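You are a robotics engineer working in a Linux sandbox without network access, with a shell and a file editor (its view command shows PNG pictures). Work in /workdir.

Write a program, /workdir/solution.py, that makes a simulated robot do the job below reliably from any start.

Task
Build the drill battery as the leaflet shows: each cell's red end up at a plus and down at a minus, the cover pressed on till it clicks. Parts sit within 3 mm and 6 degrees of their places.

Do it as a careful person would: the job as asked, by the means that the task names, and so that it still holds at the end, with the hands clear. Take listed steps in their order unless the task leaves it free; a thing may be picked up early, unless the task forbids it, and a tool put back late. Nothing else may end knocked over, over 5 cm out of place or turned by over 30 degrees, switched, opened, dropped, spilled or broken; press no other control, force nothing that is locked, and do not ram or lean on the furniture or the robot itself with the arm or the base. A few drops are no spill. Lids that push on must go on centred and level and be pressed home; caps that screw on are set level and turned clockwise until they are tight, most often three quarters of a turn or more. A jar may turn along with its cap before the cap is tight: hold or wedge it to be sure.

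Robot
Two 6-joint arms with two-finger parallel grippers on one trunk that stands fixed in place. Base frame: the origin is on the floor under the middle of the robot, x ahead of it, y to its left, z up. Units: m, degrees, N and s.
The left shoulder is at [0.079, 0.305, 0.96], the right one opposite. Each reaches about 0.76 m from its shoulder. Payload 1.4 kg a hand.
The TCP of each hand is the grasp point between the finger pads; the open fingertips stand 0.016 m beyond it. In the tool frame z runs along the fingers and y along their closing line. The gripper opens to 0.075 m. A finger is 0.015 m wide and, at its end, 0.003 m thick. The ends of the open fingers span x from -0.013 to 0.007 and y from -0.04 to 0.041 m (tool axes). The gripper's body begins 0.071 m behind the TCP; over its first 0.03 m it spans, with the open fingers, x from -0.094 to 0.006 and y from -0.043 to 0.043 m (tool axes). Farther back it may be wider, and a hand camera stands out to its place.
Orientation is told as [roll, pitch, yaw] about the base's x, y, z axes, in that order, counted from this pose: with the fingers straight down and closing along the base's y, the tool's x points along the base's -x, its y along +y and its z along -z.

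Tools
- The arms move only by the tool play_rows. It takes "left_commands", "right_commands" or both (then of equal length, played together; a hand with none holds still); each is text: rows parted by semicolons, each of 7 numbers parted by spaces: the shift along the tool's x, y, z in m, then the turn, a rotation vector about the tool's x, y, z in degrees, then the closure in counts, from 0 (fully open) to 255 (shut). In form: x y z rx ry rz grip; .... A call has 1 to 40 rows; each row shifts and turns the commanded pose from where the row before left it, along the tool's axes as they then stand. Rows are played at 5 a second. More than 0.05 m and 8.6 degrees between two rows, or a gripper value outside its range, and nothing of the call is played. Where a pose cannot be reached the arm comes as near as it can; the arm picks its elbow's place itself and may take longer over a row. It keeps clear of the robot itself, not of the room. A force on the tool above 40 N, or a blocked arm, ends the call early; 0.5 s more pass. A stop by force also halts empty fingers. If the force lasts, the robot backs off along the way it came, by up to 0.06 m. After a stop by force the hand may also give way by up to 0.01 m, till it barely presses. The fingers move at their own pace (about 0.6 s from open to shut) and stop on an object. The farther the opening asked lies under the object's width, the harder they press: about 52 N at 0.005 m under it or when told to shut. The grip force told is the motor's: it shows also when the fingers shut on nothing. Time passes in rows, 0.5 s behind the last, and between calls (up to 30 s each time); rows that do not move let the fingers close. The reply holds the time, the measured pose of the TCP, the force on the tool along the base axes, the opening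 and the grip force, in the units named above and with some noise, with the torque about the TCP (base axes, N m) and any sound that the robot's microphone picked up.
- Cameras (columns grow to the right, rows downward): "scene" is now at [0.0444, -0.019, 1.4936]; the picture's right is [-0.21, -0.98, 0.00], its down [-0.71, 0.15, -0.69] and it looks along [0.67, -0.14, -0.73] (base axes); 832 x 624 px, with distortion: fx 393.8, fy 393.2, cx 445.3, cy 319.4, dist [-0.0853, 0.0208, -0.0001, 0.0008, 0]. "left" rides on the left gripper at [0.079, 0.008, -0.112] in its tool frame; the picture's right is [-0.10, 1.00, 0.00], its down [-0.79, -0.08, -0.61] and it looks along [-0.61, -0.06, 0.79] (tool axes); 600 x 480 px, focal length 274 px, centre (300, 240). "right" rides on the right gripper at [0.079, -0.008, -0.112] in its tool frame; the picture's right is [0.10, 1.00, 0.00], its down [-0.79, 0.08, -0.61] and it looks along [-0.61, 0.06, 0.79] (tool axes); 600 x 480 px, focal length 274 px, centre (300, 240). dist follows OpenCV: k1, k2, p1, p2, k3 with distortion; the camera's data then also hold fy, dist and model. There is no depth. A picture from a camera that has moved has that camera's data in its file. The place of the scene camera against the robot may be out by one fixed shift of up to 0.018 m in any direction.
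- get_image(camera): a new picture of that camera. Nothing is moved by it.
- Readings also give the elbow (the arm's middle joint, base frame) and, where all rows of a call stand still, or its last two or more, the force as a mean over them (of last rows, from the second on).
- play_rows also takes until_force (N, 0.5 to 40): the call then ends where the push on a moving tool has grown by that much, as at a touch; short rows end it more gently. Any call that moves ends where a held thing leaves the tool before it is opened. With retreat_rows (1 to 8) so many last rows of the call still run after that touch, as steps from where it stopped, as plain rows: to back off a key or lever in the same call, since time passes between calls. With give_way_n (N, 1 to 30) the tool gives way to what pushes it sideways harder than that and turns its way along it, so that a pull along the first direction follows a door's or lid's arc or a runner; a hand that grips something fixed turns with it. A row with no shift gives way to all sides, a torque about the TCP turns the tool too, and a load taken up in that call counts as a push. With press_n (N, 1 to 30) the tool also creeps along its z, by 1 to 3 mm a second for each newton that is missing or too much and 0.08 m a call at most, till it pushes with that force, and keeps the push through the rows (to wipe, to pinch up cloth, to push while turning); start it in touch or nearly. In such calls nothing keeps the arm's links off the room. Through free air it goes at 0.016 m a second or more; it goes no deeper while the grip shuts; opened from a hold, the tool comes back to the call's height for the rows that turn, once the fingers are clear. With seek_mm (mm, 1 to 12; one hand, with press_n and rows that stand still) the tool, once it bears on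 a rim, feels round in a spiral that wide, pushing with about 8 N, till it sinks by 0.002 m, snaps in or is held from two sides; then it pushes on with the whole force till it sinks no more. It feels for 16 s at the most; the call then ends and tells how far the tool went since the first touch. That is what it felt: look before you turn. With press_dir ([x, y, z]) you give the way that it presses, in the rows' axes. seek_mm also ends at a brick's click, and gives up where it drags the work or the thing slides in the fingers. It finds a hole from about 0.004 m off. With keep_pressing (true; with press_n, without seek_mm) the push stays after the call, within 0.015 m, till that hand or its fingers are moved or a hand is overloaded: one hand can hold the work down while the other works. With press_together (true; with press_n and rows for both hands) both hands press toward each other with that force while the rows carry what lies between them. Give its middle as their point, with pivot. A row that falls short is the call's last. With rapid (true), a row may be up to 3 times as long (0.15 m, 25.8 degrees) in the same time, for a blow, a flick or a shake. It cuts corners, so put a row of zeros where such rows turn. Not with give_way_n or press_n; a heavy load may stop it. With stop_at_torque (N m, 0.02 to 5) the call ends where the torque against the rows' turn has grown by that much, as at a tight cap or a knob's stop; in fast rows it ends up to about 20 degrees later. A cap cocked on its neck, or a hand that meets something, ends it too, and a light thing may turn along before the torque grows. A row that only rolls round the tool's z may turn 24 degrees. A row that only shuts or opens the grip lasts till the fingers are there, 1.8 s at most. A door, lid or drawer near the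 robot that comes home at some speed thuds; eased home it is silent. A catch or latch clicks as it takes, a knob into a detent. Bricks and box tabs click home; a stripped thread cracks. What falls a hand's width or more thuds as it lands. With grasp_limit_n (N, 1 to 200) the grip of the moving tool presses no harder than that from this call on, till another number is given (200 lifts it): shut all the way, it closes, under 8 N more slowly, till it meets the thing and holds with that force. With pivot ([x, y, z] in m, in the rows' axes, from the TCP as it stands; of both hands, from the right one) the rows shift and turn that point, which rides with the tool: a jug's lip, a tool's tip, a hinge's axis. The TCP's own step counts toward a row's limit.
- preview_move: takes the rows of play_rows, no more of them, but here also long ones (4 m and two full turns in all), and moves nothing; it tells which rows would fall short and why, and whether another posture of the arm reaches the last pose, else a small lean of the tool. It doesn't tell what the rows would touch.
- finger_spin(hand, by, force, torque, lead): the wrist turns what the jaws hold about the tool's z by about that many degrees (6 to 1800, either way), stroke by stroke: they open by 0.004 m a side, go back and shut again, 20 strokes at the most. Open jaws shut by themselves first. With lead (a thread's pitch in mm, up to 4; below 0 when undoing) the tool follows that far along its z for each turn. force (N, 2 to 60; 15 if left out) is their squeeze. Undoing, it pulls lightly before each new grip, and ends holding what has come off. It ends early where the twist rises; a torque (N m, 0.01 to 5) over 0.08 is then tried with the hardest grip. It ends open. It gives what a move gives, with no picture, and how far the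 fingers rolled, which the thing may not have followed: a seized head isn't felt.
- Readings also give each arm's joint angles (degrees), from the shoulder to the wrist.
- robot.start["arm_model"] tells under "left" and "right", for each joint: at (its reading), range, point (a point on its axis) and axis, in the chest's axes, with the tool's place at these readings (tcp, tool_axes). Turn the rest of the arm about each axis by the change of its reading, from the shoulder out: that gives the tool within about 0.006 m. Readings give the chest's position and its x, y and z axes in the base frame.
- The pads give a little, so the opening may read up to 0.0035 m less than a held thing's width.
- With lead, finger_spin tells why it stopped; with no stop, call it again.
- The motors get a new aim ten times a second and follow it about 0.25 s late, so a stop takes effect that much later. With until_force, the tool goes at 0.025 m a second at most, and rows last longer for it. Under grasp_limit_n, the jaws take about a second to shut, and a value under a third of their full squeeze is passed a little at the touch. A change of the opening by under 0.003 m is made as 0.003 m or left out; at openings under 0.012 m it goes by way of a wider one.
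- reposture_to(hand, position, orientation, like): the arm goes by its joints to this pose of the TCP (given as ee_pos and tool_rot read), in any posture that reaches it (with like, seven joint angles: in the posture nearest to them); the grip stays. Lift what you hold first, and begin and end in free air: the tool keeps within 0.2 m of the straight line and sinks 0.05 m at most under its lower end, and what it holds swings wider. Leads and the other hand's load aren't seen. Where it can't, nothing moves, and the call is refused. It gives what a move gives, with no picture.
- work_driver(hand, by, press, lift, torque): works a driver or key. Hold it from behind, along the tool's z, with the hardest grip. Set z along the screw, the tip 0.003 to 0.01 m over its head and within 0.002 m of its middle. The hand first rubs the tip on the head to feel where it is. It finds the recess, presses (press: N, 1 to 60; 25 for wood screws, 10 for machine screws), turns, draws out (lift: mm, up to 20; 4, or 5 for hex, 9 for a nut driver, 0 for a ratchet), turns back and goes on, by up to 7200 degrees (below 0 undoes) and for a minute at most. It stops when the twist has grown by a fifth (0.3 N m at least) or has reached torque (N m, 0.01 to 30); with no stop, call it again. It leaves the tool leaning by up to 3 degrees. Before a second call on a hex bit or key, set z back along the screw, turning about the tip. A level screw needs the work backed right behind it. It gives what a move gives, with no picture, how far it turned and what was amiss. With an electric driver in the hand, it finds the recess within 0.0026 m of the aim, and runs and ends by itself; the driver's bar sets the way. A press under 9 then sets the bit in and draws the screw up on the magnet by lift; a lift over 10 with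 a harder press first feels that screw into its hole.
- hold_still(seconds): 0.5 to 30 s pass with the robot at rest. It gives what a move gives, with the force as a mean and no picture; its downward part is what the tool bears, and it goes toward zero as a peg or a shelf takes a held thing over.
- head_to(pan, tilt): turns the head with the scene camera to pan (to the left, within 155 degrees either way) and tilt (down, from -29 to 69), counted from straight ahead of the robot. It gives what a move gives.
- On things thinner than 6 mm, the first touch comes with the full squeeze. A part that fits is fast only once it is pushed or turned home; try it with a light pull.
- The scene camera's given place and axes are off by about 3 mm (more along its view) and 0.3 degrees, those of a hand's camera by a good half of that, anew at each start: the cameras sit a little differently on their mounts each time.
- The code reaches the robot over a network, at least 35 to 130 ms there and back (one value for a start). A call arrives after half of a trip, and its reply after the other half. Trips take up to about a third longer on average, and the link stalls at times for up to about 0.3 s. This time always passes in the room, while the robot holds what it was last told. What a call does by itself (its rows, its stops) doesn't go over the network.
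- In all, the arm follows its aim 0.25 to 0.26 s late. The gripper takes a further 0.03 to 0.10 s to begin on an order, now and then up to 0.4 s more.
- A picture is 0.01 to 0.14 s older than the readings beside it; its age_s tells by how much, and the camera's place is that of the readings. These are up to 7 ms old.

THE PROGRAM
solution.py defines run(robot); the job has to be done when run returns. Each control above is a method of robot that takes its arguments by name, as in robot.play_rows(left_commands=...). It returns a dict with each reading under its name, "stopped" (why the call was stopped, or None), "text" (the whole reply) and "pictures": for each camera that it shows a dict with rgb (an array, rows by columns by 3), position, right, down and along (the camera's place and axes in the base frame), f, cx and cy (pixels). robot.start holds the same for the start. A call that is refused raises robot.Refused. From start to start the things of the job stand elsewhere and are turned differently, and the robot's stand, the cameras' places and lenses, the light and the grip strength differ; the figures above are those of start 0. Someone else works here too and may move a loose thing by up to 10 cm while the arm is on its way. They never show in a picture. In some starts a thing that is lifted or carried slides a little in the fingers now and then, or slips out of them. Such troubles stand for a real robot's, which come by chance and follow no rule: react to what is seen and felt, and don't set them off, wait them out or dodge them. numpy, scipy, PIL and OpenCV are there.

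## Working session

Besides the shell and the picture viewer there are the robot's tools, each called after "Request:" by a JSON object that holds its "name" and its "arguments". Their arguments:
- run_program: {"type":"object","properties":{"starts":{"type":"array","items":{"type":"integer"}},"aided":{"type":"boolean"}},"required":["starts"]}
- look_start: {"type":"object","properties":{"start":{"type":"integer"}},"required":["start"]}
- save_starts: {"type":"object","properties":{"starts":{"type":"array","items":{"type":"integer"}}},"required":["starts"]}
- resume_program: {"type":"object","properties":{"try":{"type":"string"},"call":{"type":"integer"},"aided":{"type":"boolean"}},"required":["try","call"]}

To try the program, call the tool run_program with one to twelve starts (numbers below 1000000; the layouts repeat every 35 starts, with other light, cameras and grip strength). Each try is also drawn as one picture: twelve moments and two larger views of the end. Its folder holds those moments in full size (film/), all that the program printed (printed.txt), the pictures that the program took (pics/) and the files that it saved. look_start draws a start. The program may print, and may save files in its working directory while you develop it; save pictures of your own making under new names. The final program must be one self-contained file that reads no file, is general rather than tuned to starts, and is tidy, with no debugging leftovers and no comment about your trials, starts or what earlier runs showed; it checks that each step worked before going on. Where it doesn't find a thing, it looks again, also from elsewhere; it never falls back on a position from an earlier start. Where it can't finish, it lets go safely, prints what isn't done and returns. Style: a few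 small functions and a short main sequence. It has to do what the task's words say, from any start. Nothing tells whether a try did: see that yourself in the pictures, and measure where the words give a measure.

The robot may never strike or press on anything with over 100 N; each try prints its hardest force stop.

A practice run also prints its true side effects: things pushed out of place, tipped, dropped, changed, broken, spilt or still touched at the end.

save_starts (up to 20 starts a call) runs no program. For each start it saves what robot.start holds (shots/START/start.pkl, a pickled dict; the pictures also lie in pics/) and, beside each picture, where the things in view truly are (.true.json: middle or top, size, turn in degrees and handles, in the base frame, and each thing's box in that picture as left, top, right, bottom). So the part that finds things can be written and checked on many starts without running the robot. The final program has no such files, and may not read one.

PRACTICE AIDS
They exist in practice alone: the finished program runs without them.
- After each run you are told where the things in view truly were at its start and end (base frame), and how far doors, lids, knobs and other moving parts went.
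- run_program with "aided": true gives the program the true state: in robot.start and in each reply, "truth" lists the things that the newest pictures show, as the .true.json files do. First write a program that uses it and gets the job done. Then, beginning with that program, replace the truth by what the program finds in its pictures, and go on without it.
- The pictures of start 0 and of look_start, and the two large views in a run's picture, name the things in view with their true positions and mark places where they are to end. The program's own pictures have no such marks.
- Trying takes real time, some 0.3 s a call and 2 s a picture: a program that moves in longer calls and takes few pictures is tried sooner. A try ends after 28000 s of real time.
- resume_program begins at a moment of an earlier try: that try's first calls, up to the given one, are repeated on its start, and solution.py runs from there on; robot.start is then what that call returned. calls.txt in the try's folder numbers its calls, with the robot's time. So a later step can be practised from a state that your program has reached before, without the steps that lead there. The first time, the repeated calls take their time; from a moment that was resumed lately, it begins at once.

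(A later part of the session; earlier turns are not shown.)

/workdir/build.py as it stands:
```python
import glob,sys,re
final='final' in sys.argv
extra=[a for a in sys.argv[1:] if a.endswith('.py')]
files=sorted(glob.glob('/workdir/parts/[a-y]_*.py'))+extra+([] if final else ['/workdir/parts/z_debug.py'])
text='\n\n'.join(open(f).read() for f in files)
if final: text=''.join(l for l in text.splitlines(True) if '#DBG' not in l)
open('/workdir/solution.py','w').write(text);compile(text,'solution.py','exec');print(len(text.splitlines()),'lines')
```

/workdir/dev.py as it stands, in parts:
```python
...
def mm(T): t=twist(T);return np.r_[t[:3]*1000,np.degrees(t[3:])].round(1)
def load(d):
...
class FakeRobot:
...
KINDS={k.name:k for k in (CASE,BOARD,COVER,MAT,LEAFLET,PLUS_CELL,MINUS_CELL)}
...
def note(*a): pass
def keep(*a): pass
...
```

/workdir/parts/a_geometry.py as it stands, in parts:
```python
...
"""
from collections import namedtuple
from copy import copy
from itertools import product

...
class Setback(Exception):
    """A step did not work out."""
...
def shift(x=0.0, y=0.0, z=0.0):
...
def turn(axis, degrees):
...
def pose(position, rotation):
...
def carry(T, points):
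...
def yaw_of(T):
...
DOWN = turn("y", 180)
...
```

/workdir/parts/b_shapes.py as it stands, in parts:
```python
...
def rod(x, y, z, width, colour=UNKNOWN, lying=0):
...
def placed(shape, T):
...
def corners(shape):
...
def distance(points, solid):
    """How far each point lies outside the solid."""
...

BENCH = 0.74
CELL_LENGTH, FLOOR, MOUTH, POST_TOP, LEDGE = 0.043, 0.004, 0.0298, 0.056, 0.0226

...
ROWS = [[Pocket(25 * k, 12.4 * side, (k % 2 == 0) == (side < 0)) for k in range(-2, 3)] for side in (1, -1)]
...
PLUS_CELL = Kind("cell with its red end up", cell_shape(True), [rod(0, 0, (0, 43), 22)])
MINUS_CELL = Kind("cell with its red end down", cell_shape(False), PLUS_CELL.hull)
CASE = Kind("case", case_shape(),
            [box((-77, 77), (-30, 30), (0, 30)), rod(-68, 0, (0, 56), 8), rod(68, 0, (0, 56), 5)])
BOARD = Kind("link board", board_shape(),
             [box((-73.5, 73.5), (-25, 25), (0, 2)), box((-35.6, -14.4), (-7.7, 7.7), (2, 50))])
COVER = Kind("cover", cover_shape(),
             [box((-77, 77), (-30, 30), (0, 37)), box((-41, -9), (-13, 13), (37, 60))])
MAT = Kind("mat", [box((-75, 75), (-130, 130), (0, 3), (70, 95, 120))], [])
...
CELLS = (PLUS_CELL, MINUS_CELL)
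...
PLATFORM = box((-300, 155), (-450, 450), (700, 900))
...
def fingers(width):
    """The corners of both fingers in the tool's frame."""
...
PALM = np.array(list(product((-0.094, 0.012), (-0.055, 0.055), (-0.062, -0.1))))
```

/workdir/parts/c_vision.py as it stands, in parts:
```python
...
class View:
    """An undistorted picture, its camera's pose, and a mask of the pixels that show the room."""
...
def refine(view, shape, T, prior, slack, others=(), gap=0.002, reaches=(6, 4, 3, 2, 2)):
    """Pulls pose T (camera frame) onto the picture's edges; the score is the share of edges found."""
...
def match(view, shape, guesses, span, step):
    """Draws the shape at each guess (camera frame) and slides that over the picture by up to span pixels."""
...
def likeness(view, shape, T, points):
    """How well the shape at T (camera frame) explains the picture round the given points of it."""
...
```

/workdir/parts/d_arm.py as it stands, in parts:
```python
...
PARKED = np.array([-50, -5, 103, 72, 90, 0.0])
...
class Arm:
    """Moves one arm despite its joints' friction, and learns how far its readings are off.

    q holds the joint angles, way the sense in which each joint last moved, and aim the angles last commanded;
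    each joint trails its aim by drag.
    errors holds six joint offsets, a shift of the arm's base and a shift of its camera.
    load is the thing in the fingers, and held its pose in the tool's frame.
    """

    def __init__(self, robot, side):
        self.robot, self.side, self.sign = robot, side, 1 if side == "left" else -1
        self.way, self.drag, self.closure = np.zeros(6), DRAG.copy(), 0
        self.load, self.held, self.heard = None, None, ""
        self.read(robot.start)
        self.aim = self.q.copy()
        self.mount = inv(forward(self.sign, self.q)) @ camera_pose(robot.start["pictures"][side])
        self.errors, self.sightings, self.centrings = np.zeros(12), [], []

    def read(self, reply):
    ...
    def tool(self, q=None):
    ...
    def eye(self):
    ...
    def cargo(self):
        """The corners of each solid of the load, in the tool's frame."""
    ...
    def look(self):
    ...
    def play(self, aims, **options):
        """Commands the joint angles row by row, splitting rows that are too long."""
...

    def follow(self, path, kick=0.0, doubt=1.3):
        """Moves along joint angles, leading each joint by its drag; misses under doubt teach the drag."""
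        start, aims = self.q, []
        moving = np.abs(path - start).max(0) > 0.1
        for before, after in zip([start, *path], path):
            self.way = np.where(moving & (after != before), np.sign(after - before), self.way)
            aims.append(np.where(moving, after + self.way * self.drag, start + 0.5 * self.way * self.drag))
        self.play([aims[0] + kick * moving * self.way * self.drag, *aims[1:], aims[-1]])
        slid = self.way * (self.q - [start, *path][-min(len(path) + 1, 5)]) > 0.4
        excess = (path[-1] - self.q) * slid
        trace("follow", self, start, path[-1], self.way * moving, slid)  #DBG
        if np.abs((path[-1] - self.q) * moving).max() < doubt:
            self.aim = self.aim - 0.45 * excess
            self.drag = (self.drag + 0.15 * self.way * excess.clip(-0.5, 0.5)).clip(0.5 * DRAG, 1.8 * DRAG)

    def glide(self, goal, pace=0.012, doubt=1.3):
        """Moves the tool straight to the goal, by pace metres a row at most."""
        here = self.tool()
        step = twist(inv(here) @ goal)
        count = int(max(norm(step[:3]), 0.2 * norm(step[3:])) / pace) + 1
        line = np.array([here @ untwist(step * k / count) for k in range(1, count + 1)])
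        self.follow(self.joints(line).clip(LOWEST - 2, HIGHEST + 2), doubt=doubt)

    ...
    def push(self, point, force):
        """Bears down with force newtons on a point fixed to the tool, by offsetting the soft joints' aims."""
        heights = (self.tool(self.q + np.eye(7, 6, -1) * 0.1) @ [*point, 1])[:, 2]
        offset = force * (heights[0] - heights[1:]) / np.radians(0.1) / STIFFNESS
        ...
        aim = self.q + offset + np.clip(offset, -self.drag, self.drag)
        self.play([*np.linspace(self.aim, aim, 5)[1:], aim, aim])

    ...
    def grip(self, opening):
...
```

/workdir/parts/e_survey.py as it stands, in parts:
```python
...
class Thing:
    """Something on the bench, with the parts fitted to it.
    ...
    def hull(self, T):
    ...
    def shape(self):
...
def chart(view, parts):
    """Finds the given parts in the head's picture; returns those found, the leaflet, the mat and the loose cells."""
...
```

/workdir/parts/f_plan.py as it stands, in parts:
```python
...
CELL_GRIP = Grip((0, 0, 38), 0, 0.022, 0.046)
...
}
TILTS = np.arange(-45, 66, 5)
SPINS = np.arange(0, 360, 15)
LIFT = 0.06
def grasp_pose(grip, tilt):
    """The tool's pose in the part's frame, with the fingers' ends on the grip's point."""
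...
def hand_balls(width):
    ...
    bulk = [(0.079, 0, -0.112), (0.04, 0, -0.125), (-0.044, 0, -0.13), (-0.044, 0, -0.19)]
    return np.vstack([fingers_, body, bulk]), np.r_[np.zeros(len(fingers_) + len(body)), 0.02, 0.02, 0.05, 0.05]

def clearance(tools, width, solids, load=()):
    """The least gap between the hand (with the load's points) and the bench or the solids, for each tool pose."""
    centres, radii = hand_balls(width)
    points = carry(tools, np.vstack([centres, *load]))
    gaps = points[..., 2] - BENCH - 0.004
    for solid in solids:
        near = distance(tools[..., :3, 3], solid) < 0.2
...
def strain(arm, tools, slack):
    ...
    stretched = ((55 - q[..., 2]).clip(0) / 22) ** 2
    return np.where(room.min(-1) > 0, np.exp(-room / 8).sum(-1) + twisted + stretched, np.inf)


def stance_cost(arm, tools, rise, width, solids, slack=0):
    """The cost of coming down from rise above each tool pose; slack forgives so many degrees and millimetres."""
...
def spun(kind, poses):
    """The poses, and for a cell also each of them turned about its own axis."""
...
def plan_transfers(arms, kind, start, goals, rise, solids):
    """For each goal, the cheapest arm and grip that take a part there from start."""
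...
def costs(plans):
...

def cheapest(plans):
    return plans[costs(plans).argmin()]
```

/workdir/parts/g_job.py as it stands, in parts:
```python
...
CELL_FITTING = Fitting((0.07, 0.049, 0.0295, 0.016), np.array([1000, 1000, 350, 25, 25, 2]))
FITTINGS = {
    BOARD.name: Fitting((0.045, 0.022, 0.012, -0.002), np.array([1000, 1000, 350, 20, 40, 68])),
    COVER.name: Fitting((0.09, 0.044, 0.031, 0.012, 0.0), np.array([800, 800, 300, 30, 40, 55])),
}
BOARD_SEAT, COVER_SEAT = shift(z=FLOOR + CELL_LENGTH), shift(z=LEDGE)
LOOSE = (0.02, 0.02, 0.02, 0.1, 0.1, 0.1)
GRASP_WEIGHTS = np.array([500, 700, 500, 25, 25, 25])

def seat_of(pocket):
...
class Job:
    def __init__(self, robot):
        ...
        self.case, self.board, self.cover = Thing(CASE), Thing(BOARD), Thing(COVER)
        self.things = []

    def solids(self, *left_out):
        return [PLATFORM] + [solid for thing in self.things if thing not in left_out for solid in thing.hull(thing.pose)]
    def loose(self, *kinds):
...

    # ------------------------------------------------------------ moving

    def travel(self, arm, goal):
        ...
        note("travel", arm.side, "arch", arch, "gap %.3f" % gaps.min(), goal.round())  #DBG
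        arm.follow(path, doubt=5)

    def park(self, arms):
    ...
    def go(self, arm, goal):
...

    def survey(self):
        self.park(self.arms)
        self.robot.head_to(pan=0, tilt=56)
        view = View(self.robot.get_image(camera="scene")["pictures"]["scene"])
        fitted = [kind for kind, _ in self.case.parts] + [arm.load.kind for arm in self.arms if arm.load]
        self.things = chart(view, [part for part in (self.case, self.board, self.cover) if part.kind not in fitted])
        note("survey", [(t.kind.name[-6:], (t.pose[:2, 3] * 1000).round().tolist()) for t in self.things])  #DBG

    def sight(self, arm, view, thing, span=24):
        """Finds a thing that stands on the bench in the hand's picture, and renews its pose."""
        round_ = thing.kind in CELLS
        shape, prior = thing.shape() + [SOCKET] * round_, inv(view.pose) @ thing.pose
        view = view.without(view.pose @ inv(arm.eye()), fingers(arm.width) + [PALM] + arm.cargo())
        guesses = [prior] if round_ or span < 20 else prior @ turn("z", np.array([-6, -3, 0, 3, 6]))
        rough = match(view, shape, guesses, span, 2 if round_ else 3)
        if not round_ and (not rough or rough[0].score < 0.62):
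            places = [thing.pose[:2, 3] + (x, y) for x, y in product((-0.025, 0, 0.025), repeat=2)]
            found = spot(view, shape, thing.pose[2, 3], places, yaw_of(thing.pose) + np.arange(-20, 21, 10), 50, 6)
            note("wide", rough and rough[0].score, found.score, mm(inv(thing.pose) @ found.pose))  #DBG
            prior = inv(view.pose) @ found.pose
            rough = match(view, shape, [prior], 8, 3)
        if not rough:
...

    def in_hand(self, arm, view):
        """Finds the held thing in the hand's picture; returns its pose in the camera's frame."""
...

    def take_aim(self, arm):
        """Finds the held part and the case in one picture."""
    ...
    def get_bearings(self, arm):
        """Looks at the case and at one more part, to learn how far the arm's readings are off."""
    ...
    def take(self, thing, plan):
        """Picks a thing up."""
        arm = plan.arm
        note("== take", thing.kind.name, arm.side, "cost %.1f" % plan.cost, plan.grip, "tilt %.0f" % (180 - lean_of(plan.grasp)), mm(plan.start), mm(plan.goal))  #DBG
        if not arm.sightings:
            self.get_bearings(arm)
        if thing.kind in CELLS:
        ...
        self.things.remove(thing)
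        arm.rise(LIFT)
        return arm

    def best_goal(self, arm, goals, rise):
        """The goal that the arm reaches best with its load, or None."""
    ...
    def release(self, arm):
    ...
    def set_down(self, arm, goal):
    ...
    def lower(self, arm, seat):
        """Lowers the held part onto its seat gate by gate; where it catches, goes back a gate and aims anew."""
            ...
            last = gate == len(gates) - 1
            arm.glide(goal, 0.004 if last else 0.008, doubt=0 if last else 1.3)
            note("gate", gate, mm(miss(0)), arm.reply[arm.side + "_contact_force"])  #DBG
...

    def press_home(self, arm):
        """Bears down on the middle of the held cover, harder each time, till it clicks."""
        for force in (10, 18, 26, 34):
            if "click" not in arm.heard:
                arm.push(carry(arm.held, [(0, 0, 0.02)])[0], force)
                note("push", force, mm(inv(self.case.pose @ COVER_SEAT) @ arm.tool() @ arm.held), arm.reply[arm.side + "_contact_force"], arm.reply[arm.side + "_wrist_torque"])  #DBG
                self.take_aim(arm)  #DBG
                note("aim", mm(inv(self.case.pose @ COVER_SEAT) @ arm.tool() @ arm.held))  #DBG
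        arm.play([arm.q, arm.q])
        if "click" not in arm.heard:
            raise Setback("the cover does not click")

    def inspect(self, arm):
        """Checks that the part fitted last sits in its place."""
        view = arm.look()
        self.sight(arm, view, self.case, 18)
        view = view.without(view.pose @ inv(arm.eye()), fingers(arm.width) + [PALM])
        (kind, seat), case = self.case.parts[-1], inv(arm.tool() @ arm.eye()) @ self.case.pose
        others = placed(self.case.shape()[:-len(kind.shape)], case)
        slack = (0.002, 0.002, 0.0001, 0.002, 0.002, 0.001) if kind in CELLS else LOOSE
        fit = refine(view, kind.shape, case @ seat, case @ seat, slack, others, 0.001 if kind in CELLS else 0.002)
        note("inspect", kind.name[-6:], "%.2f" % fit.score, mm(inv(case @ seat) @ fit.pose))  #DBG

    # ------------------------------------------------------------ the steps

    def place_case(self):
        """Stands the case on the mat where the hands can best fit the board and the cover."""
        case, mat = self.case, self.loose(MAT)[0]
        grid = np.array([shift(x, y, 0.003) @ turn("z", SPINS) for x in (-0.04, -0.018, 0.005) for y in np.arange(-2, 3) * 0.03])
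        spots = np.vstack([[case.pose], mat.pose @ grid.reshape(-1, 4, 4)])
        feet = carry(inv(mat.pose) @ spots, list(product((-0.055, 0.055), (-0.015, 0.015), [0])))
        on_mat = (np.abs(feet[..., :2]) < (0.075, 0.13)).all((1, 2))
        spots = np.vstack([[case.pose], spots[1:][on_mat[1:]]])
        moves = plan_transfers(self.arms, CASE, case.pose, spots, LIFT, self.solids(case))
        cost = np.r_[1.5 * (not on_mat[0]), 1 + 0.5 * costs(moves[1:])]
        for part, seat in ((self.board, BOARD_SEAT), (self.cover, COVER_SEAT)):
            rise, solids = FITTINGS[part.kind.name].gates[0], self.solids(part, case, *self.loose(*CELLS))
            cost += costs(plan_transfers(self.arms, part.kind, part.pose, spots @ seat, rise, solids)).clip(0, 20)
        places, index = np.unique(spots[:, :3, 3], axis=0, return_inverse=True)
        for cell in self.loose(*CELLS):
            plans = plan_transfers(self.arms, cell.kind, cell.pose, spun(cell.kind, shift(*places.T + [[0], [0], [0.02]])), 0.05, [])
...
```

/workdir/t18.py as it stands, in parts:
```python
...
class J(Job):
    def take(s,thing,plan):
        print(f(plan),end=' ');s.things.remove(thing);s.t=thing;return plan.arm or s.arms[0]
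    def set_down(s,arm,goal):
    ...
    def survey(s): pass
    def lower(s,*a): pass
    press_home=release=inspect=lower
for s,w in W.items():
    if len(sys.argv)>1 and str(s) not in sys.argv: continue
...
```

```bash
cd /workdir && python - <<'EOF'
p='parts/d_arm.py';s=open(p).read()
s=s.replace('''    def follow(self, path, kick=0.0, doubt=1.3):
        """Moves along joint angles, leading each joint by its drag; misses under doubt teach the drag."""''','''    def follow(self, path, kick=0.0, doubt=0.008):
        """Moves along joint angles, leading each joint by its drag; a miss under doubt metres teaches the drag."""''')
s=s.replace('''        if np.abs((path[-1] - self.q) * moving).max() < doubt:''','''        if norm((self.tool() - self.tool(path[-1]))[:3, 3]) < doubt:''')
s=s.replace("def glide(self, goal, pace=0.012, doubt=1.3):","def glide(self, goal, pace=0.012, doubt=0.008):")
s=s.replace('''        """Bears down with force newtons on a point fixed to the tool, by offsetting the soft joints' aims."""''','''        """Bears down with force newtons on a point fixed to the tool, by offsetting the soft joints' aims, and eases off."""''')
s=s.replace('''        self.play([*np.linspace(self.aim, aim, 5)[1:], aim, aim])''','''        self.play([*np.linspace(self.aim, aim, 6)[1:], aim, aim, *np.linspace(aim, self.q, 4)])''')
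s=s.replace('''        self.load, self.held, self.heard = None, None, ""
''','''        self.load, self.held, self.heard, self.shunned = None, None, "", []
''')
s=s.replace('''    load is the thing in the fingers, and held its pose in the tool's frame.
''','''    load is the thing in the fingers, and held its pose in the tool's frame; shunned lists postures that led to setbacks.
''')
open(p,'w').write(s)

p='parts/f_plan.py';s=open(p).read()
s=s.replace('''    return np.where(room.min(-1) > 0, np.exp(-room / 8).sum(-1) + twisted + stretched, np.inf)
''','''    shunned = sum(0.7 * np.exp(-(norm(q - posture, axis=-1) / 25) ** 2) for posture in arm.shunned)
    return np.where(room.min(-1) > 0, np.exp(-room / 8).sum(-1) + twisted + stretched + shunned, np.inf)
''')
s=s.replace('''    gaps = points[..., 2] - BENCH - 0.004
''','''    gaps = points[..., 2] - BENCH - 0.002
    gaps[..., :len(centres)] -= 0.014 * (centres[:, 2] < -0.03)
''')
s=s.replace('''def cheapest(plans):''','''def cheapest(plans):''')
open(p,'w').write(s)

p='parts/g_job.py';s=open(p).read()
s=s.replace("arm.follow(path, doubt=5)","arm.follow(path, doubt=0.04)")
s=s.replace("doubt=0 if last else 1.3","doubt=0 if last else 0.008")
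a=s.index("    def survey(self):");b=s.index("    def sight(")
s=s[:a]+'''    def survey(self):
        """Charts the bench with the head, from one side after another till no part is missing."""
        self.park(self.arms)
        wanted = Counter(kind.name for kind in [CASE, BOARD, COVER] + 5 * list(CELLS))
        wanted -= Counter([kind.name for kind, _ in self.case.parts] + [arm.load.kind.name for arm in self.arms if arm.load])
        charts = []
        for pan, tilt in islice(self.head_poses, len(HEAD_POSES)):
            self.robot.head_to(pan=pan, tilt=tilt)
            view = View(self.robot.get_image(camera="scene")["pictures"]["scene"])
            for arm in self.arms:
                view = view.without(arm.tool(), arm.cargo())
            things = chart(view, [part for part in (self.case, self.board, self.cover) if wanted[part.kind.name]])
            charts.append(((wanted - Counter(thing.kind.name for thing in things)).total(), things))
            note("survey", charts[-1][0], [(t.kind.name[-6:], (t.pose[:2, 3] * 1000).round().tolist()) for t in things])  #DBG
            if not charts[-1][0]:
                break
        self.things = min(charts, key=lambda entry: entry[0])[1]
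        if wanted[CASE.name] and self.case not in self.things:
            raise Setback("the case is not found")

'''+s[b:]
s=s.replace('''        self.things = []

    def solids''','''        self.things, self.head_poses = [], cycle(HEAD_POSES)

    def solids''')
s=s.replace('''GRASP_WEIGHTS =''','''HEAD_POSES = [(0, 56), (-15, 52), (15, 52), (0, 64)]
GRASP_WEIGHTS =''')
a=s.index("    def in_hand(");b=s.index("    def take_aim(")
s=s[:a]+'''    def in_hand(self, arm, view, give=0.0004):
        """Finds the held thing in the hand's picture; returns its pose in the camera's frame.

        A cell's distance shows but faintly, so it is let change by about give only.
        """
        thing, prior = arm.load, inv(arm.eye()) @ arm.held
        round_ = thing.kind in CELLS
        view = view.without(arm.tool(), [] if round_ else fingers(arm.width) + [PALM])
        rough = match(view, thing.shape(), [prior], 20, 2 if round_ else 3)[0]
        slack = (give, 0.01, 0.01, 0.01, 0.01, 0.001) if round_ else LOOSE
        others = [] if thing is self.case else placed(self.case.shape(), inv(view.pose) @ self.case.pose)
        fit = refine(view, thing.shape(), rough.pose, prior, slack, others, 0.001 if round_ else 0.002)
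        keep("held", thing, arm, np.packbits(view.free), fit, rough, prior)  #DBG
        note("held", thing.kind.name[-6:], "%.2f %.2f" % (rough.score, fit.score), mm(inv(prior) @ fit.pose))  #DBG
        if fit.score < 0.15 or rough.score < 0.4:
            raise Setback("the %s is not seen in the hand" % thing.kind.name)
        arm.held = arm.eye() @ fit.pose
        return fit.pose

'''+s[b:]
s=s.replace('''        arm.rise(LIFT)
        return arm
''','''        arm.rise(LIFT)
        self.in_hand(arm, arm.look(), give=0.01)
        return arm
''')
s=s.replace('''        arm = plan.arm
        note("== take"''','''        arm = plan.arm
        if not arm:
            raise Setback("the %s is out of reach" % thing.kind.name)
        note("== take"''')
a=s.index("    def press_home(")
s=s[:a]+'''    def press_home(self, arm):
        """Bears down on the middle of the held cover, harder each time, till it clicks."""
        for force in (16, 24, 31, 36):
            with suppress(Setback):
                arm.push(carry(arm.held, [(0, 0, 0.02)])[0], force)
            note("push", force, mm(inv(self.case.pose @ COVER_SEAT) @ arm.tool() @ arm.held), arm.reply[arm.side + "_contact_force"], arm.reply[arm.side + "_wrist_torque"])  #DBG
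            if "snap" in arm.heard or "click" in arm.heard:
                return
        raise Setback("the cover does not click")

    def inspect(self, arm, kind, seat):
        """Checks that a part just let go sits in its place."""
        view, without = arm.look(), self.case.shape()
        self.case.parts.append((kind, seat))
        with suppress(Setback):
            self.sight(arm, view, self.case, 18)
        view, case = view.without(arm.tool(), fingers(arm.width) + [PALM]), inv(arm.tool() @ arm.eye()) @ self.case.pose
        points = carry(seat, corners([rod(0, 0, (30, 43), 22)] if kind in CELLS else kind.hull))
        shapes = [self.case.shape(), without, without + placed(kind.shape, seat @ shift(z=0.012))]
        scores = [likeness(view, shape, case, points) for shape in shapes]
        note("inspect", kind.name[-6:], np.round(scores, 2))  #DBG
        if np.argmax(scores):
            self.case.parts.pop()
            raise Setback("the %s does not sit in its place" % kind.name)

    def mat_spots(self, kind):
        """Poses in which a part would stand firmly on the mat."""
        mat = self.loose(MAT)[0]
        if kind in CELLS:
            spots = mat.pose @ shift(*np.array(list(product(np.arange(-2, 3) * 0.028, np.arange(-4, 5) * 0.027))).T, 0.003)
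            room = np.min([distance(spots[:, :3, 3], solid) for solid in self.solids()], 0)
            return spots[room > 0.035]
        places = shift(*np.array(list(product((-0.04, -0.018, 0.005), np.arange(-2, 3) * 0.03))).T, 0.003)
        spots = (mat.pose @ places[:, None] @ turn("z", SPINS)).reshape(-1, 4, 4)
        return spots[self.on_mat(spots)]

    def on_mat(self, poses):
        feet = carry(inv(self.loose(MAT)[0].pose) @ poses, list(product((-0.055, 0.055), (-0.015, 0.015), [0])))
        return (np.abs(feet[..., :2]) < (0.075, 0.13)).all((-1, -2))

    def put_aside(self, arm):
        """Stands a held cell on the mat, and any other part where it was taken from."""
        kind = arm.load.kind
        goal = self.best_goal(arm, spun(kind, self.mat_spots(kind) if kind in CELLS else arm.load.pose), LIFT)
        self.set_down(arm, arm.load.pose if goal is None else goal)

    def fetch(self, kind, goals, rise):
        """Picks up the part of the kind that is best brought to one of the goals, by way of the mat if need be."""
        options = [(cheapest(plan_transfers(self.arms, kind, thing.pose, goals, rise, self.solids(thing))), thing)
                   for thing in self.loose(kind)]
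        if not options:
            raise Setback("no %s is found" % kind.name)
        plan, thing = min(options, key=lambda option: option[0].cost)
        if kind in CELLS and plan.cost > 3.3:
            spots, solids = self.mat_spots(kind), self.solids(thing)
            there = plan_transfers(self.arms, kind, thing.pose, spun(kind, spots), LIFT, solids)
            there = [cheapest(there[n:n + len(SPINS)]) for n in range(0, len(there), len(SPINS))]
            on = [cheapest(plan_transfers(self.arms, kind, spot, goals, rise, solids)) for spot in spots]
            best = np.argmin(0.5 * costs(there) + costs(on))
            if 0.5 * there[best].cost + on[best].cost < plan.cost:
                self.set_down(self.take(thing, there[best]), there[best].goal)
                plan = on[best]
        return self.take(thing, plan)

    # ------------------------------------------------------------ the steps

    def place_case(self):
        """Stands the case on the mat where the hands can best fit all the parts."""
        case = self.case
        for arm in self.busy():
            self.put_aside(arm)
        spots = np.vstack([[case.pose], self.mat_spots(CASE)])
        moves = plan_transfers(self.arms, CASE, case.pose, spots, LIFT, self.solids(case))
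        cost = np.r_[1.5 * (not self.on_mat(case.pose)), 1 + 0.5 * costs(moves[1:])]
        for part in self.loose(BOARD, COVER):
            fitting, solids = FITTINGS[part.kind.name], self.solids(part, case, *self.loose(*CELLS))
            seats = spots @ (BOARD_SEAT if part is self.board else COVER_SEAT)
            cost += costs(plan_transfers(self.arms, part.kind, part.pose, seats, fitting.gates[0], solids)).clip(0, 20)
        places, index = np.unique(spots[:, :3, 3] + [0, 0, 0.02], axis=0, return_inverse=True)
        for cell in self.loose(*CELLS):
            plans = plan_transfers(self.arms, cell.kind, cell.pose, spun(cell.kind, shift(*places.T)), 0.05, [])
            cost += 0.3 * costs(plans).reshape(len(places), -1).min(1).clip(0, 5)[index]
        if cost.argmin():
            plan = moves[cost.argmin()]
            self.set_down(self.take(case, plan), plan.goal)
            self.survey()

    def fit(self, kind, seat):
        """Fetches a part of the kind and seats it in the case."""
        gates = FITTINGS.get(kind.name, CELL_FITTING).gates
        goals, rise = spun(kind, self.case.pose @ seat @ shift(z=gates[-1])), gates[0] - gates[-1]
        arm = (self.busy() or [self.fetch(kind, goals, rise)])[0] if not self.busy() else self.busy()[0]
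        goal = self.best_goal(arm, spun(kind, self.case.pose @ seat @ shift(z=gates[-1])), rise)
        if goal is None:
            raise Setback("the %s cannot be brought to its place in this grip" % kind.name)
        seat = seat @ turn("z", yaw_of(inv(self.case.pose @ seat) @ goal))
        arm.heard, self.case.charted = "", None
        self.lower(arm, seat)
        if kind is COVER:
            self.press_home(arm)
        self.release(arm)
        self.inspect(arm, kind, seat)

    def recover(self, regrip):
        """Backs the hands off and charts the bench anew; with regrip, also puts down what they hold."""
        for arm in self.arms:
            if arm.load and arm.width < 0.003:
                arm.load = None
            if np.abs(arm.q - PARKED).max() > 8:
                arm.shunned.append(arm.q)
                arm.rise(max(0, BENCH + 0.13 - arm.tool()[2, 3]))
        self.survey()
        for arm in self.busy() * regrip:
            self.put_aside(arm)

    def attempt(self, step, *arguments):
        for count in range(8):
            try:
                if count:
                    self.recover(regrip=count % 2 == 0)
                return step(*arguments)
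            except Setback as setback:
                note("SETBACK", setback)  #DBG
                trouble = setback
        raise trouble


def run(robot):
    job = Job(robot)
    job.attempt(job.survey)
    job.attempt(job.place_case)
    for pocket in ROWS[0] + ROWS[1]:
        job.attempt(job.fit, PLUS_CELL if pocket.plus else MINUS_CELL, seat_of(pocket))
    job.attempt(job.fit, BOARD, BOARD_SEAT)
    job.attempt(job.fit, COVER, COVER_SEAT)
    job.park(job.arms)
'''
s=s.replace("arm = (self.busy() or [self.fetch(kind, goals, rise)])[0] if not self.busy() else self.busy()[0]","arm = self.busy()[0] if self.busy() else self.fetch(kind, goals, rise)")
s=s.replace('''    # ------------------------------------------------------------ moving
''','''    def busy(self):
        return [arm for arm in self.arms if arm.load]

    # ------------------------------------------------------------ moving
''')
open(p,'w').write(s)
p='parts/a_geometry.py';s=open(p).read()
s=s.replace("from collections import namedtuple\n","from collections import Counter, namedtuple\nfrom contextlib import suppress\n").replace("from itertools import product","from itertools import cycle, islice, product")
open(p,'w').write(s)
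p='t18.py';s=open(p).read()
s=s.replace("s.t=thing;return plan.arm or s.arms[0]","s.t=thing;plan.arm.held=inv(plan.grasp);plan.arm.width=plan.grip.width;return plan.arm")
s=s.replace("    def lower(s,*a): pass\n    press_home=release=inspect=lower","    def lower(s,*a): pass\n    press_home=release=lower\n    def inspect(s,arm,kind,seat): s.case.parts.append((kind,seat))")
open(p,'w').write(s)
EOF
python --version; python build.py; python t18.py
```

```text
Python 3.13.15
1155 lines
0: (1s) | r0.6/20/77 r0.5/20/74 r0.5/25/74 r0.9/35/78 r0.8/30/78 l3.1/50/62 r1.8/35/97 l1.9/40/63 l1.6/35/59 l2.2/45/83 | l1.6/50/59 r0.5/20/76 2s
1: r1.1/15/78 -> [467.  -0.  74.] (3s) | r0.3/15/75 r0.4/15/71 r0.3/20/71 r0.5/25/70 r0.6/25/65 l1.3/25/59 l1.3/20/61 l1.3/20/66 l1.2/20/69 l2.5/40/99 | l0.2/20/63 r0.7/20/71 4s
2: l1.2/25/70 -> [477. -41. 105.] (2s) | r0.5/15/72 r0.4/15/69 r0.4/15/66 l0.4/20/64 r0.7/25/74 r1.6/40/108 l1.6/30/63 l1.5/25/60 l1.3/20/60 l1.6/30/88 | r0.2/15/68 r0.5/20/78 3s
3: r1.4/35/92 -> [ 547. -122.   45.] (1s) | r0.3/15/74 r0.2/15/67 r0.3/20/66 r0.5/25/65 r0.7/30/67 l2.4/50/57 r2.4/45/109 l0.8/40/91 -> [509.  -8. -30.] r1.6/30/81 l0.2/20/61 -> [509.  19. -30.] r1.6/30/71 l3.0/55/104 -> [509. -35. -30.] r1.8/30/59 | r0.5/20/61 r2.3/-5/66 6s
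4: r0.8/15/87 -> [502. -57.   2.] (2s) | r0.2/15/79 r0.3/15/68 r0.3/20/67 r0.4/25/66 r0.9/30/58 l1.2/25/61 l1.6/30/68 l1.6/35/70 l1.6/35/60 l3.1/50/78 | l0.8/35/62 r0.8/20/70 3s
5: (5s) | l0.2/10/77 l0.2/15/77 l0.3/15/67 l0.3/20/66 r0.7/10/84 r1.0/25/105 r1.1/20/100 r1.2/20/103 r1.1/20/105 l2.7/45/99 | l1.1/5/63 r0.5/10/80 7s
6: r1.3/25/68 -> [473.  -4. -77.] (2s) | l0.2/15/70 l0.3/20/67 l0.4/25/67 l0.6/30/66 r0.9/20/63 r1.0/25/76 r1.1/20/70 r1.2/20/74 r1.2/25/86 l1.5/30/74 | l0.3/20/68 r0.6/25/71 4s
7: l0.8/15/91 -> [441.   4.   0.] (3s) | r0.2/15/82 l0.2/15/81 l0.3/15/73 l0.3/20/73 l0.6/20/66 r1.2/25/84 r1.2/15/81 r1.3/15/73 r1.2/20/74 l3.1/50/108 | l0.2/15/75 r0.6/15/73 4s
8: r0.8/15/83 -> [466. -59. -77.] (3s) | l0.3/20/70 l0.4/25/64 l0.5/30/64 r0.7/15/66 r0.8/15/71 r0.9/25/91 r1.1/20/85 l1.4/20/57 r1.1/20/91 l1.6/35/68 | r0.2/20/79 r0.5/20/79 4s
9: r0.8/15/79 -> [481.  -2.  -2.] (2s) | r0.2/15/71 l0.3/20/74 l0.4/20/65 l0.5/25/64 l0.7/25/57 r1.2/25/71 r1.2/15/69 r1.3/20/70 r1.3/20/60 l1.8/30/62 | l0.3/20/64 r0.8/25/72 4s
11: r0.8/20/66 -> [ 539.   17. -180.] (1s) | r1.0/40/63 l0.8/35/57 l0.8/30/58 l0.6/25/59 l0.7/20/63 l1.6/40/60 r1.8/35/55 r1.7/35/66 r1.6/30/66 r2.1/45/98 | l2.4/50/48 r4.0/60/55 2s
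13: l1.5/30/60 -> [473.  95. 105.] (2s) | l0.4/15/70 l0.4/15/75 l0.4/15/82 l0.4/15/87 l1.0/30/105 r1.3/30/66 r1.6/35/69 l1.5/25/93 r1.7/35/58 l1.8/40/122 | l0.2/15/69 l0.6/20/76 3s
14: (4s) | r0.4/20/69 r0.3/15/77 r0.3/10/78 r0.3/15/92 r0.6/10/93 r1.0/25/86 r1.1/20/90 l1.4/20/56 r1.1/20/104 l2.9/50/101 | r0.4/5/63 r1.2/10/69 6s
15: (7s) | l0.3/15/79 l0.3/10/80 l0.3/10/88 l0.3/15/103 r0.7/20/66 r1.1/20/74 r1.3/20/68 l1.3/15/88 r1.4/20/62 r1.5/20/57 | l0.9/-10/85 l1.5/5/73 9s
17: l1.7/35/54 -> [535. 101. -44.] (1s) | l0.2/15/76 l0.3/15/64 l0.3/20/63 l0.4/25/62 l1.5/45/79 l1.8/35/85 r2.4/45/54 r2.3/45/56 r2.3/45/56 -- Traceback (most recent call last):
    m, n = a.shape[-2:]
    ^^^^
ValueError: not enough values to unpack (expected 2, got 0)

During handling of the above exception, another exception occurred:

Traceback (most recent call last):
  File "/workdir/t18.py", line 18, in <module>
    for pocket in ROWS[0]+ROWS[1]: job.fit(PLUS_CELL if pocket.plus else MINUS_CELL,seat_of(pocket))
                                   ~~~~~~~^^^^^^^^^^^^^^^^^^^^^^^^^^^^^^^^^^^^^^^^^^^^^^^^^^^^^^^^^^
  File "/workdir/parts/g_job.py", line 337, in fit
    arm = self.busy()[0] if self.busy() else self.fetch(kind, goals, rise)
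                                             ~~~~~~~~~~^^^^^^^^^^^^^^^^^^^
  File "/workdir/parts/g_job.py", line 308, in fetch
    return self.take(thing, plan)
           ~~~~~~~~~^^^^^^^^^^^^^
  File "/workdir/t18.py", line 6, in take
    print(f(plan),end=' ');s.things.remove(thing);s.t=thing;plan.arm.held=inv(plan.grasp);plan.arm.width=plan.grip.width;return plan.arm
                                                                          ~~~^^^^^^^^^^^^
numpy.linalg.LinAlgError: 0-dimensional array given. Array must be at least two-dimensional
```

```bash
cd /workdir && cat > t22.py <<'EOF'
from dev import *
W=pickle.load(open('v/worlds.pkl','rb'));arms=[Arm(FakeRobot(),s) for s in('left','right')]
far=[]
for s,w in W.items():
    for n,p in w:
        if 'cell' in n: far.append((round(min(np.hypot(p[0,3]-.06,p[1,3]-.3*k) for k in(1,-1)),3),s,(p[:2,3]*1000).round().tolist()))
print(sorted(far)[-14:])
for s in(17,3):
  T=[Thing(KINDS[n],p) for n,p in W[s]];print([(t.kind.name[-5:],mm(t.pose)[[0,1,5]].round().tolist()) for t in T])
  for t in T:
    if t.kind in CELLS and t.pose[0,3]>.6:
      sol=[PLATFORM]+[h for u in T if u is not t for h in u.hull(u.pose)]
      for a in arms:
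        tools=spun(t.kind,t.pose)[:,None]@grasp_pose(CELL_GRIP,TILTS)
        c=stance_cost(a,tools,LIFT,.046,sol).min(0);c0=stance_cost(a,tools,LIFT,.046,[]).min(0)
        if np.isfinite(c0).any(): print(s,mm(t.pose)[:2],a.side,c[-8:].round(1),c0[-8:].round(1))
tools=shift(.5,.3,.742)@grasp_pose(CELL_GRIP,TILTS);print(TILTS[-8:],clearance(tools,.046,[])[-8:])
EOF
python t22.py
```

```text
[(np.float64(0.603), 17, [655.0, 398.0]), (np.float64(0.605), 11, [651.0, 172.0]), (np.float64(0.611), 3, [647.0, 130.0]), (np.float64(0.612), 7, [672.0, 305.0]), (np.float64(0.617), 2, [677.0, -286.0]), (np.float64(0.627), 1, [680.0, 209.0]), (np.float64(0.635), 14, [658.0, 85.0]), (np.float64(0.636), 4, [687.0, 193.0]), (np.float64(0.638), 19, [667.0, 104.0]), (np.float64(0.638), 19, [683.0, 160.0]), (np.float64(0.639), 11, [699.0, -294.0]), (np.float64(0.647), 0, [663.0, 64.0]), (np.float64(0.69), 3, [748.0, 238.0]), (np.float64(0.722), 17, [774.0, -190.0])]
[('aflet', [683.0, 103.0, -1.0]), ('case', [534.0, 29.0, -165.0]), ('board', [420.0, 254.0, 76.0]), ('cover', [418.0, -160.0, -99.0]), ('mat', [554.0, 41.0, 1.0]), ('nd up', [774.0, -190.0, 0.0]), ('nd up', [655.0, 398.0, 0.0]), (' down', [579.0, -149.0, 0.0]), ('nd up', [556.0, 433.0, 0.0]), (' down', [514.0, 294.0, 0.0]), (' down', [514.0, 237.0, 0.0]), (' down', [519.0, -261.0, 0.0]), (' down', [518.0, -150.0, 0.0]), ('nd up', [520.0, -205.0, 0.0]), ('nd up', [395.0, 387.0, 0.0])]
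17 [ 774.  -190.1] right [inf inf inf inf inf inf inf inf] [inf inf inf inf inf inf 2.4 0.4]
17 [654.9 397.8] left [2.  0.1 0.  0.  0.1 0.6 inf inf] [1.9 0.1 0.  0.  0.  0.  0.  0. ]
[('aflet', [690.0, -58.0, 0.0]), ('case', [594.0, -12.0, 110.0]), ('board', [436.0, 69.0, 80.0]), ('cover', [429.0, -149.0, -95.0]), ('mat', [565.0, -62.0, -0.0]), ('nd up', [748.0, 238.0, 0.0]), ('nd up', [647.0, 130.0, 0.0]), (' down', [564.0, -288.0, 0.0]), ('nd up', [554.0, -343.0, 0.0]), (' down', [523.0, 202.0, 0.0]), (' down', [526.0, 148.0, 0.0]), (' down', [504.0, -279.0, 0.0]), (' down', [487.0, -387.0, 0.0]), ('nd up', [488.0, 323.0, 0.0]), ('nd up', [394.0, -296.0, 0.0])]
3 [747.6 238.2] left [inf inf inf inf inf 0.9 inf inf] [inf inf inf inf inf 0.3 0.  0. ]
3 [646.9 129.9] left [inf 0.3 0.1 0.1 0.1 0.7 inf inf] [inf 0.3 0.  0.  0.  0.  0.  0. ]
3 [646.9 129.9] right [inf inf inf inf inf inf inf inf] [inf inf inf inf inf inf inf 0.7]
[30 35 40 45 50 55 60 65] [ 0.0276  0.0274  0.0274  0.0274  0.0206  0.0081 -0.0044 -0.0169]
```

```bash
cd /workdir && python - <<'EOF'
p='parts/f_plan.py';s=open(p).read()
s=s.replace('''    gaps = points[..., 2] - BENCH - 0.002
    gaps[..., :len(centres)] -= 0.014 * (centres[:, 2] < -0.03)
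    for solid in solids:
        near = distance(tools[..., :3, 3], solid) < 0.2
        gaps[near] = np.minimum(gaps[near], distance(points[near], solid))
    return (gaps - np.pad(radii, (0, gaps.shape[-1] - len(radii)))).min(-1)
''','''    radii = np.pad(radii, (0, points.shape[-2] - len(radii)))
    gaps = points[..., 2] - radii - BENCH
    gaps = np.maximum(gaps - BLOCK_HEIGHT, 0.25 * gaps)
    for solid in solids:
        near = distance(tools[..., :3, 3], solid) < 0.2
        gaps[near] = np.minimum(gaps[near], distance(points[near], solid) - radii)
    return gaps.min(-1)
''')
s=s.replace('''    """The least gap between the hand (with the load's points) and the bench or the solids, for each tool pose."""''','''    """The least gap between the hand (with the load's points) and the solids or the bench, for each tool pose.

    Low down, where a cell block may stand, the gap to the bench counts for less.
    """''')
s=s.replace("TILTS = np.arange(-45, 66, 5)","TILTS = np.r_[-45:55:5, 55:66:2.5]")
open(p,'w').write(s)
p='parts/b_shapes.py';s=open(p).read()
s=s.replace("BENCH = 0.74\n","BENCH, BLOCK_HEIGHT = 0.74, 0.016\n")
open(p,'w').write(s)
EOF
cat > x_cam.py <<'EOF'
def run(robot):
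    job = Job(robot)
    job.survey()
    arm = job.arms[1]
    job.get_bearings(arm)
    for tilt in (62, 68):
        at = lambda z: shift(0.70, -0.38, BENCH + z) @ turn("z", -7) @ turn("y", -tilt) @ DOWN
        job.go(arm, at(0.09))
        arm.glide(at(0.07))
        for z in np.arange(0.06, 0.005, -0.005):
            arm.glide(at(z), doubt=0)
            lens = (arm.tool() @ arm.eye())[2, 3] - BENCH
            note(tilt, "z %.0f" % (z * 1000), "tcp %.1f lens %.1f" % (1000 * (arm.tool()[2, 3] - BENCH), 1000 * lens), mm(inv(at(z)) @ arm.tool()), arm.reply["right_contact_force"], arm.reply["right_wrist_torque"])
        robot.head_to(pan=-30, tilt=50)
        robot.get_image(camera="scene")
        arm.look()
        arm.rise(0.07)
EOF
python build.py x_cam.py; python t18.py 17 3 11
```

```text
1178 lines
3: r1.5/35/92 -> [ 547. -122.   45.] (2s) | r0.4/15/74 r0.4/15/67 r0.4/20/66 r0.5/25/65 r0.9/30/67 l2.5/50/57 r2.5/45/109 l1.1/40/86 -> [509. -35. -30.] r1.7/30/81 l0.5/20/61 -> [509.  19. -30.] r1.7/30/71 l3.0/55/104 -> [509. -35. -30.] r1.9/30/59 | r0.9/20/61 r2.3/-5/66 9s
11: r0.9/20/66 -> [ 539.   17. -180.] (1s) | r1.2/40/63 l1.0/35/57 l0.9/30/58 l0.7/25/59 l0.9/20/63 l1.8/40/60 r2.0/35/55 r1.8/35/66 r1.8/30/66 r2.3/45/98 | l2.7/50/48 r3.7/58/52 2s
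17: l1.8/35/54 -> [535. 101. -44.] (2s) | l0.3/15/76 l0.4/15/64 l0.5/20/63 l0.6/25/62 l1.7/45/79 r1.9/40/55 r2.5/45/54 l1.9/35/91 r2.4/45/56 r7.6/63/117 -> [498.  13.  31.] l1.7/30/63 | l1.4/-5/66 l1.3/35/73 5s
```

Request:
{"name": "run_program", "arguments": {"starts": [17], "aided": true}}

```text
start 17: the program ran to its end; ended at 68 s after 42 calls; force stops 0; side effects: none; picture: runs/015_start17/film.png
truly, at the start (base frame, m): battery case middle [0.537, 0.024, 0.771], turned -164.0 degrees; battery cell middle [0.398, 0.379, 0.761], turned 107.0 degrees; battery cell middle [0.515, 0.285, 0.765], turned 90.0 degrees; battery cell middle [0.515, 0.23, 0.765], turned 90.0 degrees; battery cell middle [0.559, 0.425, 0.761], turned 179.0 degrees; battery cell middle [0.657, 0.389, 0.761], turned 35.0 degrees; battery cell middle [0.519, -0.154, 0.765], turned 90.0 degrees; battery cell middle [0.519, -0.209, 0.765], turned 90.0 degrees; battery cell middle [0.519, -0.264, 0.765], turned 90.0 degrees; battery cell middle [0.579, -0.154, 0.765], turned 90.0 degrees; battery cell middle [0.778, -0.197, 0.761], turned -113.0 degrees; link board middle [0.421, 0.245, 0.765], turned 77.0 degrees; battery cover middle [0.418, -0.164, 0.77], turned -99.0 degrees; cell block middle [0.549, -0.209, 0.748], turned -90.0 degrees; punch box middle [0.33, -0.54, 0.748], turned -4.0 degrees; cell block middle [0.545, 0.285, 0.748], turned -90.0 degrees
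truly, at the end (base frame, m): battery case middle [0.537, 0.024, 0.771], turned -164.0 degrees; battery cell middle [0.398, 0.379, 0.761], turned 107.0 degrees; battery cell middle [0.515, 0.285, 0.765], turned 90.0 degrees; battery cell middle [0.515, 0.23, 0.765], turned 90.0 degrees; battery cell middle [0.559, 0.425, 0.761], turned 179.0 degrees; battery cell middle [0.657, 0.389, 0.761], turned 35.0 degrees; battery cell middle [0.519, -0.154, 0.765], turned 90.0 degrees; battery cell middle [0.519, -0.209, 0.765], turned 90.0 degrees; battery cell middle [0.519, -0.264, 0.765], turned 90.0 degrees; battery cell middle [0.579, -0.154, 0.765], turned 90.0 degrees; battery cell middle [0.778, -0.197, 0.761], turned -113.0 degrees; link board middle [0.421, 0.245, 0.765], turned 77.0 degrees; battery cover middle [0.418, -0.164, 0.77], turned -99.0 degrees; cell block middle [0.549, -0.209, 0.748], turned -90.0 degrees; brown mailer left lid wing middle [0.5, -0.727, 0.741], turned to 0.0 degrees (shut 90.0, open 0.0); leaflet middle [0.749, -0.815, 0.873], turned -90.0 degrees
truly, parts that move: brown mailer left inner wall turns from 90 (shut) to 0 (open) degrees: -0 at the start, -0 to -0 on the way, -0 at the end; brown mailer left wall top turns from 90 (shut) to 0 (open) degrees: -0 at the start, -0 to -0 on the way, -0 at the end; brown mailer left lid wing turns from 90 (shut) to 0 (open) degrees: 0 at the start, 0 to 0 on the way, 0 at the end
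```

```bash
cd /workdir && cut -c1-200 runs/015_start17/notes.txt; ls runs/015_start17/pics
```

```text
[0 0] travel left arch 0 gap 0.110 [-50.  -5. 103.  72.  90.   0.]
[1 3] travel right arch 0 gap 0.110 [-50.  -5. 103.  72.  90.   0.]
[4 10] chart case 0.83 [ 534.5   29.3  743.    -0.    -0.  -164.7]
[4 10] chart link board 0.89 [418.5 253.1 740.    0.    0.   77.7]
[4 10] chart cover 0.72 [ 417.9 -160.   740.    -0.    -0.   -99.1]
[4 10] survey 0 [('case', [534.0, 29.0]), (' board', [419.0, 253.0]), ('cover', [418.0, -160.0]), ('eaflet', [683.0, 103.0]), ('mat', [554.0, 41.0]), ('end up', [771.0, -190.0]), ('end up', [655.0, 39
[4 10] travel right arch 0 gap 0.049 [21. 33. 87. 55. 91.  6.]
[6 22] sight cover 0.76 0.85 [ 1.8 -2.2  0.2 -0.7  1.1 -0.2]
[6 22] travel right arch 0 gap 0.049 [35. 51. 62. 32. 92.  4.]
[8 25] sight case 0.84 0.75 [-3.8  1.4  0.3 -0.9  0.2  0.6]
[8 25] errors right [ 0.15  0.03 -0.04  0.05  1.34 -0.41 -1.73  6.64 -0.3  -0.16  0.19 -0.08]
[8 25] travel right arch 0 gap 0.034 [ -8.  56.  78. -16.  88.   0.]
[11 33] 62 z 60 tcp 59.9 lens 43.5 [-0.1  0.1  0.2  0.   0.   0.2] [-9.6, 2.9, 4.0] [0.04, 0.17, -0.04]
[12 34] 62 z 55 tcp 56.2 lens 39.6 [-1.4  0.3  0.1 -0.1 -0.1  0.1] [-7.1, 1.8, 4.3] [0.04, 0.16, -0.06]
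[13 35] 62 z 50 tcp 50.4 lens 33.3 [-0.6 -0.   0.3 -0.1 -0.2 -0. ] [0.3, 1.5, 3.0] [0.01, 0.11, -0.06]
[14 36] 62 z 45 tcp 44.3 lens 27.9 [ 0.8 -0.3 -0.  -0.1  0.1  0. ] [-2.6, 1.5, 4.5] [0.05, 0.12, 0.02]
[15 37] 62 z 40 tcp 39.5 lens 23.1 [ 0.2 -1.   0.7  0.3  0.   0. ] [-10.5, 1.2, 5.0] [0.1, 0.15, 0.06]
[16 38] 62 z 35 tcp 35.5 lens 18.7 [-0.6 -0.5  0.1  0.1 -0.1  0. ] [-0.2, 0.8, 4.2] [-0.01, 0.12, -0.11]
[17 39] 62 z 30 tcp 33.7 lens 16.4 [-3.8 -0.7 -0.9  0.1 -0.4  0. ] [-13.4, 1.6, 6.7] [0.04, 0.4, -0.12]
[18 40] 62 z 25 tcp 34.6 lens 16.3 [-10.   -0.8  -1.7   0.1  -0.8   0. ] [-13.7, 2.4, 8.0] [0.04, 0.67, -0.12]
[19 41] 62 z 20 tcp 34.2 lens 15.9 [-14.1  -0.7  -3.9   0.1  -0.8   0. ] [-13.0, 2.3, 11.7] [0.13, 1.3, -0.14]
[20 42] 62 z 15 tcp 34.1 lens 15.6 [-18.8  -0.9  -5.4   0.1  -0.9   0. ] [-14.1, 3.3, 12.9] [0.12, 1.61, -0.13]
[21 44] 62 z 10 tcp 34.5 lens 15.3 [-24.4  -0.9  -6.4   0.1  -1.2   0. ] [-18.6, 2.8, 14.5] [0.16, 1.99, -0.14]
[25 47] travel right arch 0 gap 0.023 [ -8.  55.  84. -28.  88.   0.]
[28 51] 68 z 60 tcp 59.7 lens 29.7 [ 0.4 -0.3 -0.2 -0.   0.2 -0. ] [-9.1, 1.6, 4.6] [0.07, 0.14, 0.04]
[29 52] 68 z 55 tcp 55.9 lens 25.5 [-0.8 -0.  -0.5 -0.   0.  -0. ] [-8.7, 1.5, 3.6] [0.04, 0.17, 0.01]
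[30 54] 68 z 50 tcp 51.7 lens 21.3 [-1.7 -0.7 -0.3  0.1  0.   0. ] [-10.2, 1.4, 4.5] [0.09, 0.13, 0.05]
[31 54] 68 z 45 tcp 50.0 lens 18.2 [-5.4 -0.9 -0.1  0.1 -0.6 -0. ] [-6.6, 0.7, 6.3] [0.06, 0.66, -0.01]
[32 56] 68 z 40 tcp 49.7 lens 17.9 [-9.7 -1.  -1.9  0.1 -0.6 -0. ] [-9.0, 1.0, 8.7] [0.11, 0.89, -0.02]
[33 57] 68 z 35 tcp 50.0 lens 17.7 [-15.1  -1.1  -2.7   0.1  -0.8  -0. ] [-14.3, 1.6, 11.8] [0.17, 1.38, -0.05]
[34 58] 68 z 30 tcp 51.8 lens 17.9 [-22.7  -1.   -2.   -0.   -1.5  -0.1] [-15.9, 0.5, 13.0] [0.22, 1.66, 0.06]
[35 59] 68 z 25 tcp 51.5 lens 17.4 [-27.   -1.9  -3.8   0.1  -1.5  -0. ] [-6.8, -0.5, 13.9] [0.26, 2.22, -0.05]
[36 61] 68 z 20 tcp 51.3 lens 17.2 [-31.5  -0.8  -5.5   0.   -1.5  -0.1] [-10.9, 0.6, 17.0] [0.32, 2.61, 0.02]
[37 62] 68 z 15 tcp 53.0 lens 17.0 [-39.4  -1.3  -4.1   0.1  -2.4  -0.1] [-17.2, 2.3, 18.9] [0.22, 2.95, 0.17]
[38 64] 68 z 10 tcp 53.5 lens 17.1 [-45.   -0.9  -4.8   0.1  -2.6  -0.1] [-19.1, 1.6, 22.4] [0.36, 3.29, 0.12]
000_left.json
000_left.png
000_right.json
000_right.png
000_scene.json
000_scene.png
005_scene.json
005_scene.png
008_right.json
008_right.png
010_right.json
010_right.png
028_scene.json
028_scene.png
029_right.json
029_right.png
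048_scene.json
048_scene.png
049_right.json
049_right.png
```

```bash
cd /workdir && sed -i 's/np.r_\[np.zeros(len(fingers_) + len(body)), 0.02, 0.02, 0.05, 0.05\]/np.r_[np.zeros(len(fingers_) + len(body)), 0.018, 0.02, 0.05, 0.05]/' parts/f_plan.py && python build.py
```

```text
1159 lines
```

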